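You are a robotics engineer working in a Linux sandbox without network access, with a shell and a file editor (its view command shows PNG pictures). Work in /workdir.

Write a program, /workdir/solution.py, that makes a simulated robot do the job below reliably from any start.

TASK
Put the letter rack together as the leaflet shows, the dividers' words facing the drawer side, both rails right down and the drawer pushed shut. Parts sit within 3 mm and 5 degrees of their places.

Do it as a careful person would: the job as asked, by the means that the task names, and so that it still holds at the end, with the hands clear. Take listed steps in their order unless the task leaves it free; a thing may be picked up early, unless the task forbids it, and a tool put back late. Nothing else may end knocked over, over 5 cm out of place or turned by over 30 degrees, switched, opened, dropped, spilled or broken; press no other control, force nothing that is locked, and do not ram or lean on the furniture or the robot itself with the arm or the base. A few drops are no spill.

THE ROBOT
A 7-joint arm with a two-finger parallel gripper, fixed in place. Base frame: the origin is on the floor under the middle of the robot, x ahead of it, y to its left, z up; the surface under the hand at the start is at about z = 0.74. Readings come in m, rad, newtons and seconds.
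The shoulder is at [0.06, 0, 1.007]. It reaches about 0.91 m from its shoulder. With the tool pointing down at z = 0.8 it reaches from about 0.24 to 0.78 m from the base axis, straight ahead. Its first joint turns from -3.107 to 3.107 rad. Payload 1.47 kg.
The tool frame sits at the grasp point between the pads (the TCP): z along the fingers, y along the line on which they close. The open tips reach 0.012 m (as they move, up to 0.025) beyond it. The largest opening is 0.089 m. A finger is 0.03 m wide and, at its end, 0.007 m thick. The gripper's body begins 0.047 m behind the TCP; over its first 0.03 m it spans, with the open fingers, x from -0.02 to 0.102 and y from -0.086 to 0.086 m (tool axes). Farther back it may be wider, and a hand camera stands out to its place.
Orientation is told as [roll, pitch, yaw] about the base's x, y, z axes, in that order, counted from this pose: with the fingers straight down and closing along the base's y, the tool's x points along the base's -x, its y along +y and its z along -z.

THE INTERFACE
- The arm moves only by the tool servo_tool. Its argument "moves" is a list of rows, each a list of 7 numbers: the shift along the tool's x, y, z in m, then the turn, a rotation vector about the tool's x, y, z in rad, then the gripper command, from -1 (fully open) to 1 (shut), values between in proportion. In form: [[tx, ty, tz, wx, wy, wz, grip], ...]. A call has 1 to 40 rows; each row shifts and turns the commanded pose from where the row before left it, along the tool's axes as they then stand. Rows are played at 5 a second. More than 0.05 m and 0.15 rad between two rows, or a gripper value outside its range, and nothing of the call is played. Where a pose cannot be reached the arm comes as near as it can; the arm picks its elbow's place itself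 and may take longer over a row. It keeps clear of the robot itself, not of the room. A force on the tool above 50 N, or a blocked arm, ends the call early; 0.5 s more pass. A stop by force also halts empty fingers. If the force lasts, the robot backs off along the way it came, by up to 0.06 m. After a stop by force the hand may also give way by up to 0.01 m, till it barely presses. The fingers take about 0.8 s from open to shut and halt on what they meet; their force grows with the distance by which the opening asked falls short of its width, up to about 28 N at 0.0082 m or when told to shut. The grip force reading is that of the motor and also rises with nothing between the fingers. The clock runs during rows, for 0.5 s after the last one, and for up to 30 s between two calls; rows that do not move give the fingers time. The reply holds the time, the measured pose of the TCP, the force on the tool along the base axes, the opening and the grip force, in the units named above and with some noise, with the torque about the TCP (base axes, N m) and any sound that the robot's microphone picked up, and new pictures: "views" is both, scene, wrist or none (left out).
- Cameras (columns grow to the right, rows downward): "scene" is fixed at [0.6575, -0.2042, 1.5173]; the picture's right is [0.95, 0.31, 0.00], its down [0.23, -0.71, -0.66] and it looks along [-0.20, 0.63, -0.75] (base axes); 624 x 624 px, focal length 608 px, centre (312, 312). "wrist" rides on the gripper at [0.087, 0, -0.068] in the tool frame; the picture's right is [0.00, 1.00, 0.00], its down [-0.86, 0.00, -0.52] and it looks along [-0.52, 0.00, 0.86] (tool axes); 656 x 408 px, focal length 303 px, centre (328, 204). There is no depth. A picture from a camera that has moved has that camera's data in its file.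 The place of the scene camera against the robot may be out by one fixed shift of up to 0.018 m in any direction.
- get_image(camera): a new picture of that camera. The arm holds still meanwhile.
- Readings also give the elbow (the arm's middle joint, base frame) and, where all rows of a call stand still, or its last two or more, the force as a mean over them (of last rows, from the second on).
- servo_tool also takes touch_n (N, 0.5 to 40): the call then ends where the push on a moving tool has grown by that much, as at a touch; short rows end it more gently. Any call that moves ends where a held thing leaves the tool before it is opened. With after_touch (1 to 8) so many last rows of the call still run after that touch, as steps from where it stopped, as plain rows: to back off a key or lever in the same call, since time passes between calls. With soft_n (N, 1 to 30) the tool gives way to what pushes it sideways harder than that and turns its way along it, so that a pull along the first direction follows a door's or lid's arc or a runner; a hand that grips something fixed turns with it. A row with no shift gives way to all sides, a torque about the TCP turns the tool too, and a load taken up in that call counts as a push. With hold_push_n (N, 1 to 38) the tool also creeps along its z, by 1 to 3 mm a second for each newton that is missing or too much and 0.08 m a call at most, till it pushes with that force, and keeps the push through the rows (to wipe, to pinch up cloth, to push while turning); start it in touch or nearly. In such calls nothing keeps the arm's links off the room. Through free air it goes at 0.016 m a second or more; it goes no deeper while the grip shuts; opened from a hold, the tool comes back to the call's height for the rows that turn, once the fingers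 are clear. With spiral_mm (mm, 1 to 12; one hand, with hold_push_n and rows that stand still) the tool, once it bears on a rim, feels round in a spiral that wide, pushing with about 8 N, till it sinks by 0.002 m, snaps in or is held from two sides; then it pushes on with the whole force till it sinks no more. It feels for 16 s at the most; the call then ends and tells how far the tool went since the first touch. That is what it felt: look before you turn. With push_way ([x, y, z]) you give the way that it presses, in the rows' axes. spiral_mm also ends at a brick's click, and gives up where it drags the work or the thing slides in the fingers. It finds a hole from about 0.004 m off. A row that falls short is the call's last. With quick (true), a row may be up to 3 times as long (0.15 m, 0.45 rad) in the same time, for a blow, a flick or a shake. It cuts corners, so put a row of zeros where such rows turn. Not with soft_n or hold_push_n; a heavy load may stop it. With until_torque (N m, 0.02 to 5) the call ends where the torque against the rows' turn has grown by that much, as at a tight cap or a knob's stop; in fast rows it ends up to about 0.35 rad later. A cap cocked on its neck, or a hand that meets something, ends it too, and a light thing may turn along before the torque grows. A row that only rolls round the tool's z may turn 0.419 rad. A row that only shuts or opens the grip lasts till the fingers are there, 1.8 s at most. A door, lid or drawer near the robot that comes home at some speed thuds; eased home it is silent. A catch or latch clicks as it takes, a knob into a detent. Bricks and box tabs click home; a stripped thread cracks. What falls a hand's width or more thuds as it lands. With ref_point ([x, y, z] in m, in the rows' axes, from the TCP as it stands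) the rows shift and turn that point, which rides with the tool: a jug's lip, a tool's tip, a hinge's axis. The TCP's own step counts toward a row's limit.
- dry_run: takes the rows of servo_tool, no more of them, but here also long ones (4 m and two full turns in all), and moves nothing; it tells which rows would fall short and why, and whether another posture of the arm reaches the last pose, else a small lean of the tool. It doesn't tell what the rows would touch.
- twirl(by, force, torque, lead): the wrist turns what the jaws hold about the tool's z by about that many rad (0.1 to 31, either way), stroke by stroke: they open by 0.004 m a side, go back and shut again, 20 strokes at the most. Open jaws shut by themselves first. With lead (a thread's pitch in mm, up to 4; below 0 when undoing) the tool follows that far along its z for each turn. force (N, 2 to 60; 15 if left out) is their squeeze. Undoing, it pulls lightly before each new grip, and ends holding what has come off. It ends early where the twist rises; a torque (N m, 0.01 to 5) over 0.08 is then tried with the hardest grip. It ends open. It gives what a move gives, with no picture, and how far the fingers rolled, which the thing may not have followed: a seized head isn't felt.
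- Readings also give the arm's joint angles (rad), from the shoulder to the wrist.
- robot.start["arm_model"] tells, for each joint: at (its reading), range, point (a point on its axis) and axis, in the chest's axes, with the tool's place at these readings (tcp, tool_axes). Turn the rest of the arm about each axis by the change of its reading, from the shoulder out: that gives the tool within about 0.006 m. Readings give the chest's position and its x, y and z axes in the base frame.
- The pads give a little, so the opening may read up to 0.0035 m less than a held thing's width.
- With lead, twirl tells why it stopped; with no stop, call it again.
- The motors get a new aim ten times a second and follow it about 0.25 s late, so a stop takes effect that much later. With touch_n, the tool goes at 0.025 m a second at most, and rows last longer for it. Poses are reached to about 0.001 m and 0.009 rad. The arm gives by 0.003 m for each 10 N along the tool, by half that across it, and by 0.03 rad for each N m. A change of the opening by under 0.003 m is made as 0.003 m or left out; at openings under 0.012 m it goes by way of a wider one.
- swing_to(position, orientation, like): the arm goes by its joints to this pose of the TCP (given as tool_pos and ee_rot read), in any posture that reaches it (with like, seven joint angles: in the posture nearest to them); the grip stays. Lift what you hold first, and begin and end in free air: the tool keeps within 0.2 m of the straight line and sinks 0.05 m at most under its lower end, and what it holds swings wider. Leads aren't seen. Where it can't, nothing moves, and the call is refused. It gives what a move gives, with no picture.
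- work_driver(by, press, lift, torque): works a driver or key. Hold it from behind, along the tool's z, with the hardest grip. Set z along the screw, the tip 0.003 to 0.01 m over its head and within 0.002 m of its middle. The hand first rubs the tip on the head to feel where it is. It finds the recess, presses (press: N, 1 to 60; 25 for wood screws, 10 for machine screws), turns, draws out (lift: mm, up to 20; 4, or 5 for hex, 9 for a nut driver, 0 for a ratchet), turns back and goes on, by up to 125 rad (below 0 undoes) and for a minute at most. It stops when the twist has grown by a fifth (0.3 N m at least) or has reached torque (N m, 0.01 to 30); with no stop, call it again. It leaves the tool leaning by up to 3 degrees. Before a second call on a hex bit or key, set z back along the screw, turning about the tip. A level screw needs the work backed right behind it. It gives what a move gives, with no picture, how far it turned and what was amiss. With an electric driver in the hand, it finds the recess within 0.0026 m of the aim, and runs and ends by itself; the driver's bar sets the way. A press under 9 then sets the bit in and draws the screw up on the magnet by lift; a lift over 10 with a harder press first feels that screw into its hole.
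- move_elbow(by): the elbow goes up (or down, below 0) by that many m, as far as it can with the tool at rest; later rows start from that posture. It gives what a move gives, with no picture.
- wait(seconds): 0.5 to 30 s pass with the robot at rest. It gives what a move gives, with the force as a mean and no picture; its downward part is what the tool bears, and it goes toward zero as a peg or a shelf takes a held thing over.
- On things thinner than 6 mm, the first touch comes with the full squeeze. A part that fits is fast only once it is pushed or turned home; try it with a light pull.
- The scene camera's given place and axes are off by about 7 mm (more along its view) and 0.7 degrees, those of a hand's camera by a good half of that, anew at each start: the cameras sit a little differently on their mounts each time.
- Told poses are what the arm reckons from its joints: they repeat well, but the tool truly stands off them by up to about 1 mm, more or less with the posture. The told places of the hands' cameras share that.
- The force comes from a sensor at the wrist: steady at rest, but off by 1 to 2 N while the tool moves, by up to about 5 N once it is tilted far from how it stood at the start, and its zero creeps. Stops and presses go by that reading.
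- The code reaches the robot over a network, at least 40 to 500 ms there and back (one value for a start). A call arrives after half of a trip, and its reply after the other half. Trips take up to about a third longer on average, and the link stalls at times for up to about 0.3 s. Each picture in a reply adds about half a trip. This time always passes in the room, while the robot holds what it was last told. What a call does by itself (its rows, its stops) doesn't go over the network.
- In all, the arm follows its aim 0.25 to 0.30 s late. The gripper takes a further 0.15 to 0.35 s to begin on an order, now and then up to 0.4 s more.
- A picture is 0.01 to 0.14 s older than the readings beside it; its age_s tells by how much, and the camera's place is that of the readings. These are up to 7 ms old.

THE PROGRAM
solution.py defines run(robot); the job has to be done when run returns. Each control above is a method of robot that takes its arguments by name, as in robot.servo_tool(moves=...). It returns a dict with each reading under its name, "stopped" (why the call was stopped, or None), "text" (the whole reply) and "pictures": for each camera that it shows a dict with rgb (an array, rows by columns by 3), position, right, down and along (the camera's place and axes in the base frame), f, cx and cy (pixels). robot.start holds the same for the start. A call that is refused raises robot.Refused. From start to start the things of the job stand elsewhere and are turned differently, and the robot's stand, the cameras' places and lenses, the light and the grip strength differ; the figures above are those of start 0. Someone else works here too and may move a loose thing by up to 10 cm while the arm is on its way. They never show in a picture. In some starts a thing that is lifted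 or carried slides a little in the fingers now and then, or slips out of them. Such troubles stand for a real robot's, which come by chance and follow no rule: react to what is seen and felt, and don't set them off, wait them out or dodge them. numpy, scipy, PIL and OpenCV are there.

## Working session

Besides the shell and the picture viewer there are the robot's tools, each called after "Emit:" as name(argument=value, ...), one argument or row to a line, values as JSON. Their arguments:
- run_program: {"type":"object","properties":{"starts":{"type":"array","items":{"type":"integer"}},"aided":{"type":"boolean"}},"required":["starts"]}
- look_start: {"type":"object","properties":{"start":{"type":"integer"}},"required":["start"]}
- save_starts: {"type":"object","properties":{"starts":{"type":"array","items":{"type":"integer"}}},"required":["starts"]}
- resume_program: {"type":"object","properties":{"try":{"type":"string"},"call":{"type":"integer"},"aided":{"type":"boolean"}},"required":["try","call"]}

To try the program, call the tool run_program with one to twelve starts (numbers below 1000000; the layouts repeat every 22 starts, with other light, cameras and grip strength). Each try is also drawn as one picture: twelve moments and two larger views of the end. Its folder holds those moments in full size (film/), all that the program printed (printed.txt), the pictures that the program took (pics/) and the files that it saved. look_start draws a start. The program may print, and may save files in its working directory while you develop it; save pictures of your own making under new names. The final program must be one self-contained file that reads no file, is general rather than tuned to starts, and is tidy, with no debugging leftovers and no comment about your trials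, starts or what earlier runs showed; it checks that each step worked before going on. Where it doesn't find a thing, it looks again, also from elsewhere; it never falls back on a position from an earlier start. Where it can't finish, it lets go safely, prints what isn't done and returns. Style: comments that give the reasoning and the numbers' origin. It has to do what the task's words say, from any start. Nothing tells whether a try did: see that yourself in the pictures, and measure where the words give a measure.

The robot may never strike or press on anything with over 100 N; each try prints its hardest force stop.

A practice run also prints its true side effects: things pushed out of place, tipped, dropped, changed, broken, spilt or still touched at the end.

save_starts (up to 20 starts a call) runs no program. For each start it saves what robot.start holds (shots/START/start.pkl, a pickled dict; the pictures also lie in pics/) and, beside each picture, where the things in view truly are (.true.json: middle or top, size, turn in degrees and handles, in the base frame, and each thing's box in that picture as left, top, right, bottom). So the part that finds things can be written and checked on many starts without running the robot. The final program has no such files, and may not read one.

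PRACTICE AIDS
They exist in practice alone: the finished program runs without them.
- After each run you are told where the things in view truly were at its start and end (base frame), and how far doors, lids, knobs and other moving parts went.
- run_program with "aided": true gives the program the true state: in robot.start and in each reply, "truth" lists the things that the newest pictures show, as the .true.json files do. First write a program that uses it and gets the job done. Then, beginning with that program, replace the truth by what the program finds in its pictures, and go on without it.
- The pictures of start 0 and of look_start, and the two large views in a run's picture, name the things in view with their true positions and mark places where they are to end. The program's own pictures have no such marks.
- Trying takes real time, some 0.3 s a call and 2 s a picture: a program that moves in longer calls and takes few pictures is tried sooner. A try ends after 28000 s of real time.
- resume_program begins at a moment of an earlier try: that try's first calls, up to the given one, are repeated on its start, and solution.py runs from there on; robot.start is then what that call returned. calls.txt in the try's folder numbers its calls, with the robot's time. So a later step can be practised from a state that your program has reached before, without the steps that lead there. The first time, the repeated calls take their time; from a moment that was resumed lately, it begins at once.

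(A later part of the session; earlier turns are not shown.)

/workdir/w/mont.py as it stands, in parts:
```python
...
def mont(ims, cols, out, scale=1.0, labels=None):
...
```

```bash
cd /workdir && ls && ls w runs | head -80
```

```text
pics
runs
shots
solution.py
start0
w
runs:
003_start16
004_start4
005_start19
006_start4
007_start22
007_start23
007_start24
007_start25
007_start26
007_start27
007_start28
007_start29
007_start30
007_start31
007_start32

w:
a.png
all.txt
b.png
c.png
cal4.pkl
exp_head.py
k1.py
m0.png
m1.py
m12.png
m18.png
m2.py
m3.py
m6.png
meas.py
mont.py
tools.py
```

```bash
cd /workdir && cat w/meas.py && cat w/m1.py && cat w/m3.py && cat w/tools.py w/mont.py
```

```text
"""development: parametric edge fitting, for measuring the parts"""
from tools import *
from scipy.optimize import least_squares
from scipy.spatial import ConvexHull
def hull(pts,shrink=2e-4):
    e=np.unique(np.round(ConvexHull(np.array(pts,float)).equations,9),axis=0); return e[:,:3],-e[:,3]-shrink
def boxpts(x,y,z): return [(a,b,c) for a in x for b in y for c in z]
def blocked(P,cam,solids):
    out=np.zeros(len(P),bool); D=cam-P
    for A,b in solids:
        num=b-P@A.T; den=D@A.T
        with np.errstate(all='ignore'): t=num/den
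        lo=np.where(den<0,t,0).max(1).clip(0); hi=np.where(den>0,t,1).min(1).clip(None,1)
        out|=(lo<hi)&~((den==0)&(num<0)).any(1)
    return out
def campose(pic,cal):
    R=np.column_stack([pic['right'],pic['down'],pic['along']]);u,_,v=np.linalg.svd(R);R=u@v
    return R@Rot.from_rotvec(cal[3:6]).as_matrix(), pic['position']+R@cal[:3]
def pr(pic,cal,P):
    R,c=campose(pic,cal); q=(P-c)@R
    xy=q[...,:2]/q[...,2:]
    if len(cal)>6: xy=xy*(1+cal[6]+cal[7]*(xy**2).sum(-1,keepdims=True))
    return xy*pic['f']+[pic['cx']-.5,pic['cy']-.5]
FM=np.zeros((408,656),np.uint8)
for s in(1,-1):
    cv2.fillPoly(FM,[np.array([(328+s*(x-328),y) for x,y in[(180,253),(216,253),(232,310),(200,408),(55,408),(80,370),(115,345)]])],1)
def search(img,uv,n,w):
    s=np.arange(-w-1.5,w+1.51,.5); t=np.stack([-n[:,1],n[:,0]],1)
    prof=0
    for k in(-1,0,1):
        g=(uv[:,None]+s[None,:,None]*n[:,None]+k*t[:,None]).astype(np.float32)
        prof=prof+cv2.remap(img,g[...,0],g[...,1],cv2.INTER_CUBIC)/3
    g=np.linalg.norm(prof[:,2:]-prof[:,:-2],axis=2); s=s[1:-1]
    pk=(g[:,1:-1]>=g[:,2:])&(g[:,1:-1]>g[:,:-2])
    sc=np.where(pk,g[:,1:-1]*np.exp(-.5*(s[1:-1]/w)**2),0); i=sc.argmax(1)+1; r=np.arange(len(uv))
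    a,b,c=g[r,i-1],g[r,i],g[r,i+1]
    d=s[i]+.25*(a-c)/np.minimum(a-2*b+c,-1e-6)
    return d,np.where(sc.max(1)>0,b,0)
def fit(pics,model,x0,sig,cal0,calsig,ws=(8,5,3,2,2),viewsig=(4e-4,1e-3),show=None,ming=8,step=.002):
    """model(x)->(edges (N,2,3) world, solids)"""
    names=list(x0); x=np.array([x0[k] for k in names],float); nx=len(x); nc=len(cal0)
    z=np.concatenate([x,cal0,np.zeros(6*len(pics))]); z0=z.copy()
    S=np.concatenate([[sig.get(k,sig['*']) for k in names],calsig,np.tile([viewsig[0]]*3+[viewsig[1]]*3,len(pics))])
    imgs=[cv2.GaussianBlur(p['rgb'].astype(np.float32),(0,0),.6) for p in pics]
    def cal(z,k):
        c=z[nx:nx+nc].copy(); c[:6]+=z[nx+nc+6*k:nx+nc+6*k+6]; return c
    E,_=model(dict(zip(names,x)),True)
    L=np.linalg.norm(E[:,1]-E[:,0],axis=1); idx=[];fr=[]
    for i,l in enumerate(L):
        m=max(1,int(l/step)); idx+=[i]*m; fr+=list((np.arange(m)+1)/(m+1))
    idx=np.array(idx);fr=np.array(fr)[:,None]
    def pts(z,sol=False):
        E,so=model(dict(zip(names,z[:nx])),sol); P=E[idx,0]*(1-fr)+E[idx,1]*fr
        return (P,E[idx,1]-E[idx,0],so) if sol else P
    for w in ws:
        P,T,so=pts(z,True); obs=[]
        for k,p in enumerate(pics):
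            c=cal(z,k); uv=pr(p,c,P); t=pr(p,c,P+T*1e-3)-uv; t/=np.linalg.norm(t,axis=1,keepdims=True); n=np.stack([-t[:,1],t[:,0]],1)
            H,W=p['rgb'].shape[:2]
            ok=(uv>5).all(1)&(uv<[W-6,H-6]).all(1)&~blocked(P,campose(p,c)[1],so)
            if W==656: ok&=FM[uv[:,1].astype(int).clip(0,H-1),uv[:,0].astype(int).clip(0,W-1)]==0
            j=np.flatnonzero(ok)
            if len(j)==0: obs.append((j,uv[j],n[j],np.zeros(0)));continue
            dd=uv[j][:,None]-uv[j][None]; dn=np.abs((dd*n[j][:,None]).sum(2)); dt=np.abs((dd*t[j][:,None]).sum(2))
            near=((dn<3)&(dn>.7)&(dt<3)&(idx[j][:,None]!=idx[j][None])).any(1)
            j=j[~near]
            d,g=search(imgs[k],uv[j],n[j],w); m=g>ming; j=j[m]
            obs.append((j,uv[j]+n[j]*d[m,None],n[j],np.minimum(g[m]/25,1)))
        def res(dz):
            zz=z0+dz*S; P=pts(zz); r=[]
            for k,(j,uv,n,wt) in enumerate(obs):
                e=((pr(pics[k],cal(zz,k),P[j])-uv)*n).sum(1); sc=max(w/5,.4)
                r.append(np.sign(e)*np.sqrt(np.log1p((e/sc)**2))*wt)
            return np.concatenate(r+[dz])
        sol=least_squares(res,(z-z0)/S,diff_step=None,max_nfev=12,jac=lambda d:(lambda r0:np.stack([(res(d+1e-3*e)-r0)/1e-3 for e in np.eye(len(d))],1))(res(d))); z=z0+sol.x*S
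    cov=np.linalg.inv(sol.jac.T@sol.jac); sd=np.sqrt(np.diag(cov))*S
    print(' '.join(f'{k}={v*1e3:.2f}({s*1e3:.2f})' for k,v,s in zip(names,z[:nx],sd)))
    print('cal',np.round(z[nx:nx+nc]*1e3,2),np.round(sd[nx:nx+nc]*1e3,2))
    P=pts(z); out=[]
    for k,(j,uv,n,wt) in enumerate(obs):
        e=((pr(pics[k],cal(z,k),P[j])-uv)*n).sum(1)
        print('  view',k,len(j),'med %.2f'%np.median(np.abs(e)) if len(j) else '',np.round(z[nx+nc+6*k:nx+nc+6*k+6]*1e3,2))
        if show and len(j):
            q=pr(pics[k],cal(z,k),P[j]); lo=np.maximum(q.min(0)-15,0).astype(int); hi=(q.max(0)+15).astype(int)
            sc=int(np.clip(900//max(hi-lo),1,6))
            im=cv2.resize(pics[k]['rgb'][lo[1]:hi[1],lo[0]:hi[0]],None,fx=sc,fy=sc,interpolation=cv2.INTER_CUBIC)
            for a,b in zip(q,e): cv2.circle(im,tuple(((a-lo+.5)*sc-.5).round().astype(int)),1,(0,255,0) if abs(b)<.6 else (255,0,0),-1)
            out.append(im)
    if show: mont(out,2,show)
    return dict(zip(names,z[:nx])),z[nx:nx+nc],[cal(z,k) for k in range(len(pics))]
def place(E,solids,R,c):
    return np.array(E,float)@R.T+c,[hull(np.array(s,float)@R.T+c) for s in solids]
def loop(p): return [(p[i],p[(i+1)%len(p)]) for i in range(len(p))]
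def withcal(pic,cal):
    R,c=campose(pic,cal); d=dict(pic); d.update(position=c,right=R[:,0],down=R[:,1],along=R[:,2],cx=pic['cx']-.5,cy=pic['cy']-.5); return d
from meas import *
P=lambda n:load(f'../runs/004_start4/pics/{n:03d}_wrist.png')
def base(p,sol):
    h=.042;a=p['a'];b=p['b']
    E=loop([(-a,-b,h),(a,-b,h),(a,b,h),(-a,b,h)])
    for k in range(4):
        y=p['sy']+(k-1.5)*p['pitch'];w=p['sw']/2;l=p['sl']/2;x=p['sx']
        E+=loop([(x-l,y-w,h),(x+l,y-w,h),(x+l,y+w,h),(x-l,y+w,h)])
    t=np.arange(48)*np.pi/24
    E+=loop([(p['cx']+p['cr']*np.cos(u),p['cy']+p['cr']*np.sin(u),h) for u in t])
    E+=loop([(p['d0'],-b,p['dz0']),(p['d1'],-b,p['dz0']),(p['d1'],-b,p['dz1']),(p['d0'],-b,p['dz1'])])
    return place(E,[boxpts((-a,a),(-b,b),(0,h))] if sol else [],Rz(p['yaw']),np.array([p['x'],p['y'],p['z']]))
x0=dict(x=.486,y=.375,z=.74,yaw=np.radians(-48),a=.12,b=.065,sx=-.035,sy=0,pitch=.03,sw=.0068,sl=.081,cx=.086,cy=.02,cr=.0255,d0=.06,d1=.11,dz0=.005,dz1=.03)
pics=[P(n) for n in(2,14,16,19,22,24,27,30,32,35,40)]
x,cal,cs=fit(pics,base,x0,{'*':1e-7,'x':.003,'y':.003,'yaw':.02},np.zeros(6),[.004]*3+[.007]*3,ws=(10,8,5,3))
x,cal,cs=fit(pics,base,x,{'*':.003,'yaw':.02},np.r_[cal,0,0],[.004]*3+[.007]*3+[.01,.01],ws=(5,3,2,2))
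x,cal,cs=fit(pics,base,x,{'*':.003,'yaw':.02},cal[:6],[.004]*3+[.007]*3,ws=(2,2))
pickle.dump((x,cal),open('cal4.pkl','wb'))
from meas import *
import sys
P=lambda n:load(f'../runs/004_start4/pics/{n:03d}_wrist.png')
cal=np.array([ -3.64,2.9,-1.65,10.2,0.89,1.75,-12.85,0])*1e-3
cs=[.0003]*3+[.001]*3+[.001,1e-6]
def plate(out,t=.003):
    f=[(x,-t,z) for x,z in out]; b=[(x,t,z) for x,z in out]
    return loop(f)+loop(b)+list(zip(f,b))
def pr3(poly,t=.003): return [(x,y,z) for x,z in poly for y in(-t,t)]
def divs(p,sol):
    EE=[];SS=[]
    for nm,H in(('y',.094),('r',.074),('b',.134),('g',.114)):
        half=[(p['ear'],.012),(p['ear'],p['ez']),(p['n1'],p['ez']),(p['n1'],p['nz']),(p['n0'],p['nz']),(p['n0'],p['ez']),(p['bw'],p['ez']),(p['bw'],H-p['c1']),(p['bw']-p['c2'],H-p['c3']),(p['bw']-p['c4'],H)]
        out=half+[(-x,z) for x,z in half[::-1]]
        body=half[7:]+[(-x,z) for x,z in half[7:][::-1]]+[(-p['bw'],.012),(p['bw'],.012)]
        T=p['t']
        so=[pr3(body,T),boxpts((-p['ear'],p['ear']),(-T,T),(.012,p['nz'])),boxpts((-p['n0'],p['n0']),(-T,T),(.012,p['ez']))]+[boxpts((s*p['n1'],s*p['ear']),(-T,T),(.012,p['ez'])) for s in(1,-1)]
        R=Rz(p['yaw'+nm])@Rot.from_rotvec([p['tilt'+nm],0,0]).as_matrix()
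        E,S=place(plate(out,T),so if sol else [],R,np.array([p['x'+nm],p['y'+nm],p['z']])); EE.append(E);SS+=S
    return np.concatenate(EE),SS
if 'd' in sys.argv[1]:
  x0=dict(z=.748,t=.003,ear=.082,ez=.040,n0=.066,n1=.073,nz=.026,bw=.046,c1=.012,c2=.0035,c3=.0035,c4=.012)
  sig={'*':.002}
  for nm,c in(('y',(.27,.522)),('r',(.31,.559)),('b',(.35,.597)),('g',(.39,.635))):
    x0.update({'x'+nm:c[0],'y'+nm:c[1],'yaw'+nm:np.radians(-46),'tilt'+nm:0}); sig['yaw'+nm]=.02; sig['tilt'+nm]=.02
  fit([P(n) for n in(32,35,38,27,22,14,40)],divs,x0,sig,cal,cs,ws=(4,3,2,2),show='a.png',step=.003)
def rails(p,sol):
    EE=[];SS=[]
    for nm in 'ab':
        L=p['L'];H=p['H'];w=p['w']/2;T=p['t']
        half=[]
        for c in(.015,.045): half+=[(c-w-p['k'],0),(c-w,p['kz']),(c-w,p['d']),(c+w,p['d']),(c+w,p['kz']),(c+w+p['k'],0)]
        half+=[(L,0),(L,H-p['c']),(L-p['c2'],H)]
        out=half+[(-x,z) for x,z in half[::-1]]
        so=[pr3([(L,p['d']),(-L,p['d'])]+half[-2:]+[(-x,z) for x,z in half[-2:]],T)]+[boxpts(x,(-T,T),(0,.02)) for x in((-L,-.045-w),(-.045+w,-.015-w),(-.015+w,.015-w),(.015+w,.045-w),(.045+w,L))]
        E=plate(out,T)
        for s in(1,-1):
            for u in(1,-1):
                b=boxpts((s*p['b0'],s*p['b1']),(u*p['by0'],u*p['by1']),(0,p['bz'])); so.append(b)
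                E+=loop([b[1],b[3],b[7],b[5]])
        R=Rz(p['yaw'+nm])@Rot.from_rotvec([p['tilt'+nm],0,0]).as_matrix()
        E,S=place(E,so if sol else [],R,np.array([p['x'+nm],p['y'+nm],p['z']])); EE.append(E);SS+=S
    return np.concatenate(EE),SS
if 'r' in sys.argv[1]:
  x0=dict(z=.746,t=.003,L=.068,H=.04,w=.007,k=.0015,kz=.002,d=.014,c=.008,c2=.008,b0=.053,b1=.069,by0=.0035,by1=.0095,bz=.009,xa=.672,ya=.253,xb=.701,yb=.213,yawa=np.radians(37),yawb=np.radians(37),tilta=0,tiltb=0)
  fit([P(n) for n in(43,46,49,51,27)],rails,x0,{'*':.002,'yawa':.02,'yawb':.02,'tilta':.02,'tiltb':.02},cal,cs,ws=(5,4,3,2,2),show='b.png')
def drawer(p,sol):
    w=p['w'];y0=p['y0'];y1=p['y1'];h=p['h'];t=p['t'];f=p['f'];fw=p['fw'];fh=p['fh']
    def be(b): return loop([b[1],b[3],b[7],b[5]])+loop([b[0],b[2],b[6],b[4]])+[(b[i],b[i+1]) for i in(0,2,4,6)]
    a=boxpts((-w,w),(y0,y1),(0,h)); b=boxpts((-fw,fw),(y0-f,y0),(0,fh)); i=boxpts((-w+t,w-t),(y0+p['tf'],y1-p['tb']),(p['fl'],h))
    so=[b,boxpts((-w,-w+t),(y0,y1),(0,h)),boxpts((w,w-t),(y0,y1),(0,h)),boxpts((-w,w),(y1-p['tb'],y1),(0,h)),boxpts((-w,w),(y0,y0+p['tf']),(0,h))]
    return place(be(a)+be(b)+be(i),so if sol else [],Rz(p['yaw']),np.array([p['x'],p['y'],p['z']]))
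if 'w' in sys.argv[1]:
  x0=dict(x=.716,y=.13,z=.746,yaw=np.radians(-53),w=.025,y0=-.031,y1=.049,h=.022,t=.003,tf=.003,tb=.004,fl=.003,f=.005,fw=.029,fh=.026)
  fit([P(n) for n in(43,46,49,51,54)],drawer,x0,{'*':.002,'yaw':.02,'y1':1e-6},cal,cs,ws=(5,4,3,2,2),show='c.png')
import numpy as np, json, cv2, glob, pickle
from PIL import Image
from scipy.spatial.transform import Rotation as Rot
from mont import mont
def Rz(a): return Rot.from_rotvec([0,0,a]).as_matrix()
def load(fn):
    d=json.load(open(fn[:-4]+'.json'))
    for k in('position','right','down','along'): d[k]=np.array(d[k])
    d['rgb']=np.array(Image.open(fn).convert('RGB')); return d
def proj(pic,P):
    q=(P-pic['position'])@np.column_stack([pic['right'],pic['down'],pic['along']])
    return q[...,:2]/q[...,2:]*pic['f']+[pic['cx'],pic['cy']]
def rect(pic,o,u,v,ur,vr,s=5,grid=10,off=0.0):
    """plane o + a u + b v, ranges in mm, s px per mm; v points up"""
    a=np.arange(ur[0]*s,ur[1]*s)/s; b=np.arange(vr[1]*s,vr[0]*s,-1)/s
    P=np.array(o)+a[None,:,None]*1e-3*np.array(u)+b[:,None,None]*1e-3*np.array(v)
    uv=(proj(pic,P)-off).astype(np.float32)
    im=cv2.remap(pic['rgb'],uv[...,0],uv[...,1],cv2.INTER_CUBIC)
    if grid:
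        ov=im.copy()
        for x in range(int(np.ceil(ur[0]/grid))*grid,ur[1],grid):
            X=int((x-ur[0])*s); cv2.line(ov,(X,0),(X,im.shape[0]),(0,255,255),1); cv2.putText(im,str(x),(X+2,12),0,.4,(255,255,255),1); cv2.putText(ov,str(x),(X+2,12),0,.4,(255,255,255),1)
        for y in range(int(np.ceil(vr[0]/grid))*grid,vr[1],grid):
            Y=int((vr[1]-y)*s); cv2.line(ov,(0,Y),(im.shape[1],Y),(0,255,255),1); cv2.putText(im,str(y),(2,Y-2),0,.4,(255,255,255),1); cv2.putText(ov,str(y),(2,Y-2),0,.4,(255,255,255),1)
        im=cv2.addWeighted(im,.7,ov,.3,0)
    return im
import sys, numpy as np
from PIL import Image, ImageDraw
def mont(ims, cols, out, scale=1.0, labels=None):
    ims=[Image.fromarray(i) if isinstance(i,np.ndarray) else (Image.open(i).convert('RGB') if isinstance(i,str) else i) for i in ims]
    ims=[i.resize((int(i.width*scale),int(i.height*scale)),Image.LANCZOS) for i in ims]
    w=max(i.width for i in ims);h=max(i.height for i in ims)
    rows=(len(ims)+cols-1)//cols
    M=Image.new('RGB',(w*cols,h*rows))
    for k,i in enumerate(ims):
        M.paste(i,((k%cols)*w,(k//cols)*h))
        if labels: ImageDraw.Draw(M).text(((k%cols)*w+3,(k//cols)*h+3),str(labels[k]),fill=(0,255,0))
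    M.save(out)
```

View /workdir/start0/pics/000_scene.png

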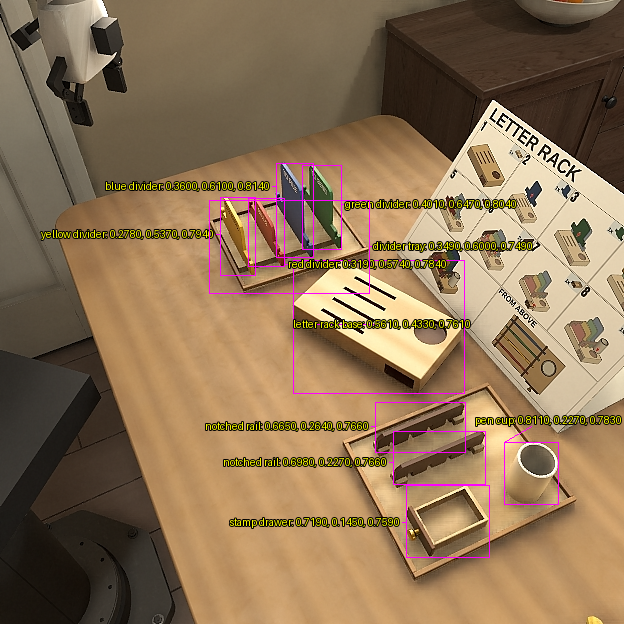

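```bash
cd /workdir/w && ls ../runs/007_start22 ../runs/007_start22/pics && cat ../solution.py | tail -40 && python -c "
from tools import *
ims=[];lb=[]
for s in (22,23,24,25):
    for f in sorted(glob.glob(f'../runs/007_start{s}/pics/*_wrist.png'))[1:]:
        ims.append(f);lb.append(s)
mont(ims,3,'a.png',.9,lb)
"
```

```text
../runs/007_start22:
calls.txt
film
film.png
log.pkl
pics
printed.txt
solution.py

../runs/007_start22/pics:
000_scene.json
000_scene.png
000_wrist.json
000_wrist.png
002_wrist.json
002_wrist.png
005_wrist.json
005_wrist.png
007_wrist.json
007_wrist.png
        p0=np.array(s.r['tool_pos']);R1=toolR(s.r)
        w=Rot.from_matrix(R1.T@R).as_rotvec()
        n=int(max(1,np.ceil(np.linalg.norm(p-p0)/step),np.ceil(np.linalg.norm(w)/turn)))
        rows=[];Rc=R1
        for i in range(n):
            rows.append(list(Rc.T@(p-p0)/n)+list(w/n)+[s.g]); Rc=Rc@Rot.from_rotvec(w/n).as_matrix()
        r=s.call('servo_tool',moves=rows,**k)
        e=np.array(r['tool_pos'])-p; er=Rot.from_matrix(toolR(r)@R.T).as_rotvec()
        print('go',np.round(p,3),'err mm',np.round(e*1e3,1),'mrad',np.round(er*1e3,1),r['stopped'],r['t'],r['joint angles'])
        return r
    def pic(s,cam='wrist'):
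        r=s.call('get_image',camera=cam); return r
    def save(s):
        pickle.dump((s.robot.start,s.log),open('log.pkl','wb'))
def camlook(target,az,el,dist):
    """tool pose whose camera looks at target from azimuth az (direction of view), pitch el below horizontal"""
    al=np.array([np.cos(az)*np.cos(el),np.sin(az)*np.cos(el),-np.sin(el)])
    y=np.array([-np.sin(az),np.cos(az),0])
    Rc=np.column_stack([y,np.cross(al,y),al])
    Ct=np.column_stack([[0,1,0],[-.8568,0,-.5157],[-.5157,0,.8568]])
    R=Rc@Ct.T
    u,_,v=np.linalg.svd(R);R=u@v
    return np.array(target)-dist*al-R@np.array([.087,0,-.068]),R
def run(robot):
    a=A(robot)
    sc=robot.start['pictures']['scene']
    c=sc['position']+sc['along']*(0.76-sc['position'][2])/sc['along'][2]
    az=np.arctan2(c[1],c[0]-.06)
    a0=np.arctan2(a.p[1],a.p[0]-.06)
    offs=[.5,0,-.5] if a0>az else [-.5,0,.5]
    for k,o in enumerate(offs):
        R=Rz(az+o)@Ry(-.75)@Rz(np.pi)@R0
        cam=np.array([.06,0,1.15])+Rz(az+o)@[.48,0,0]
        p=cam-R@[.087,0,-.068]
        if k==0:
            r=a.call('swing_to',position=list(p),orientation=list(Rot.from_matrix(R@R0).as_euler('xyz')),like=[az+o,-.5,0,1.9,0,1.,0]); print(r['text'])
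            a.call('servo_tool',moves=[[0,0,0,0,0,0,-1]],views='wrist')
        else:
            a.go(p,R); a.call('servo_tool',moves=[[0,0,0,0,0,0,-1]],views='wrist')
    a.save()
```

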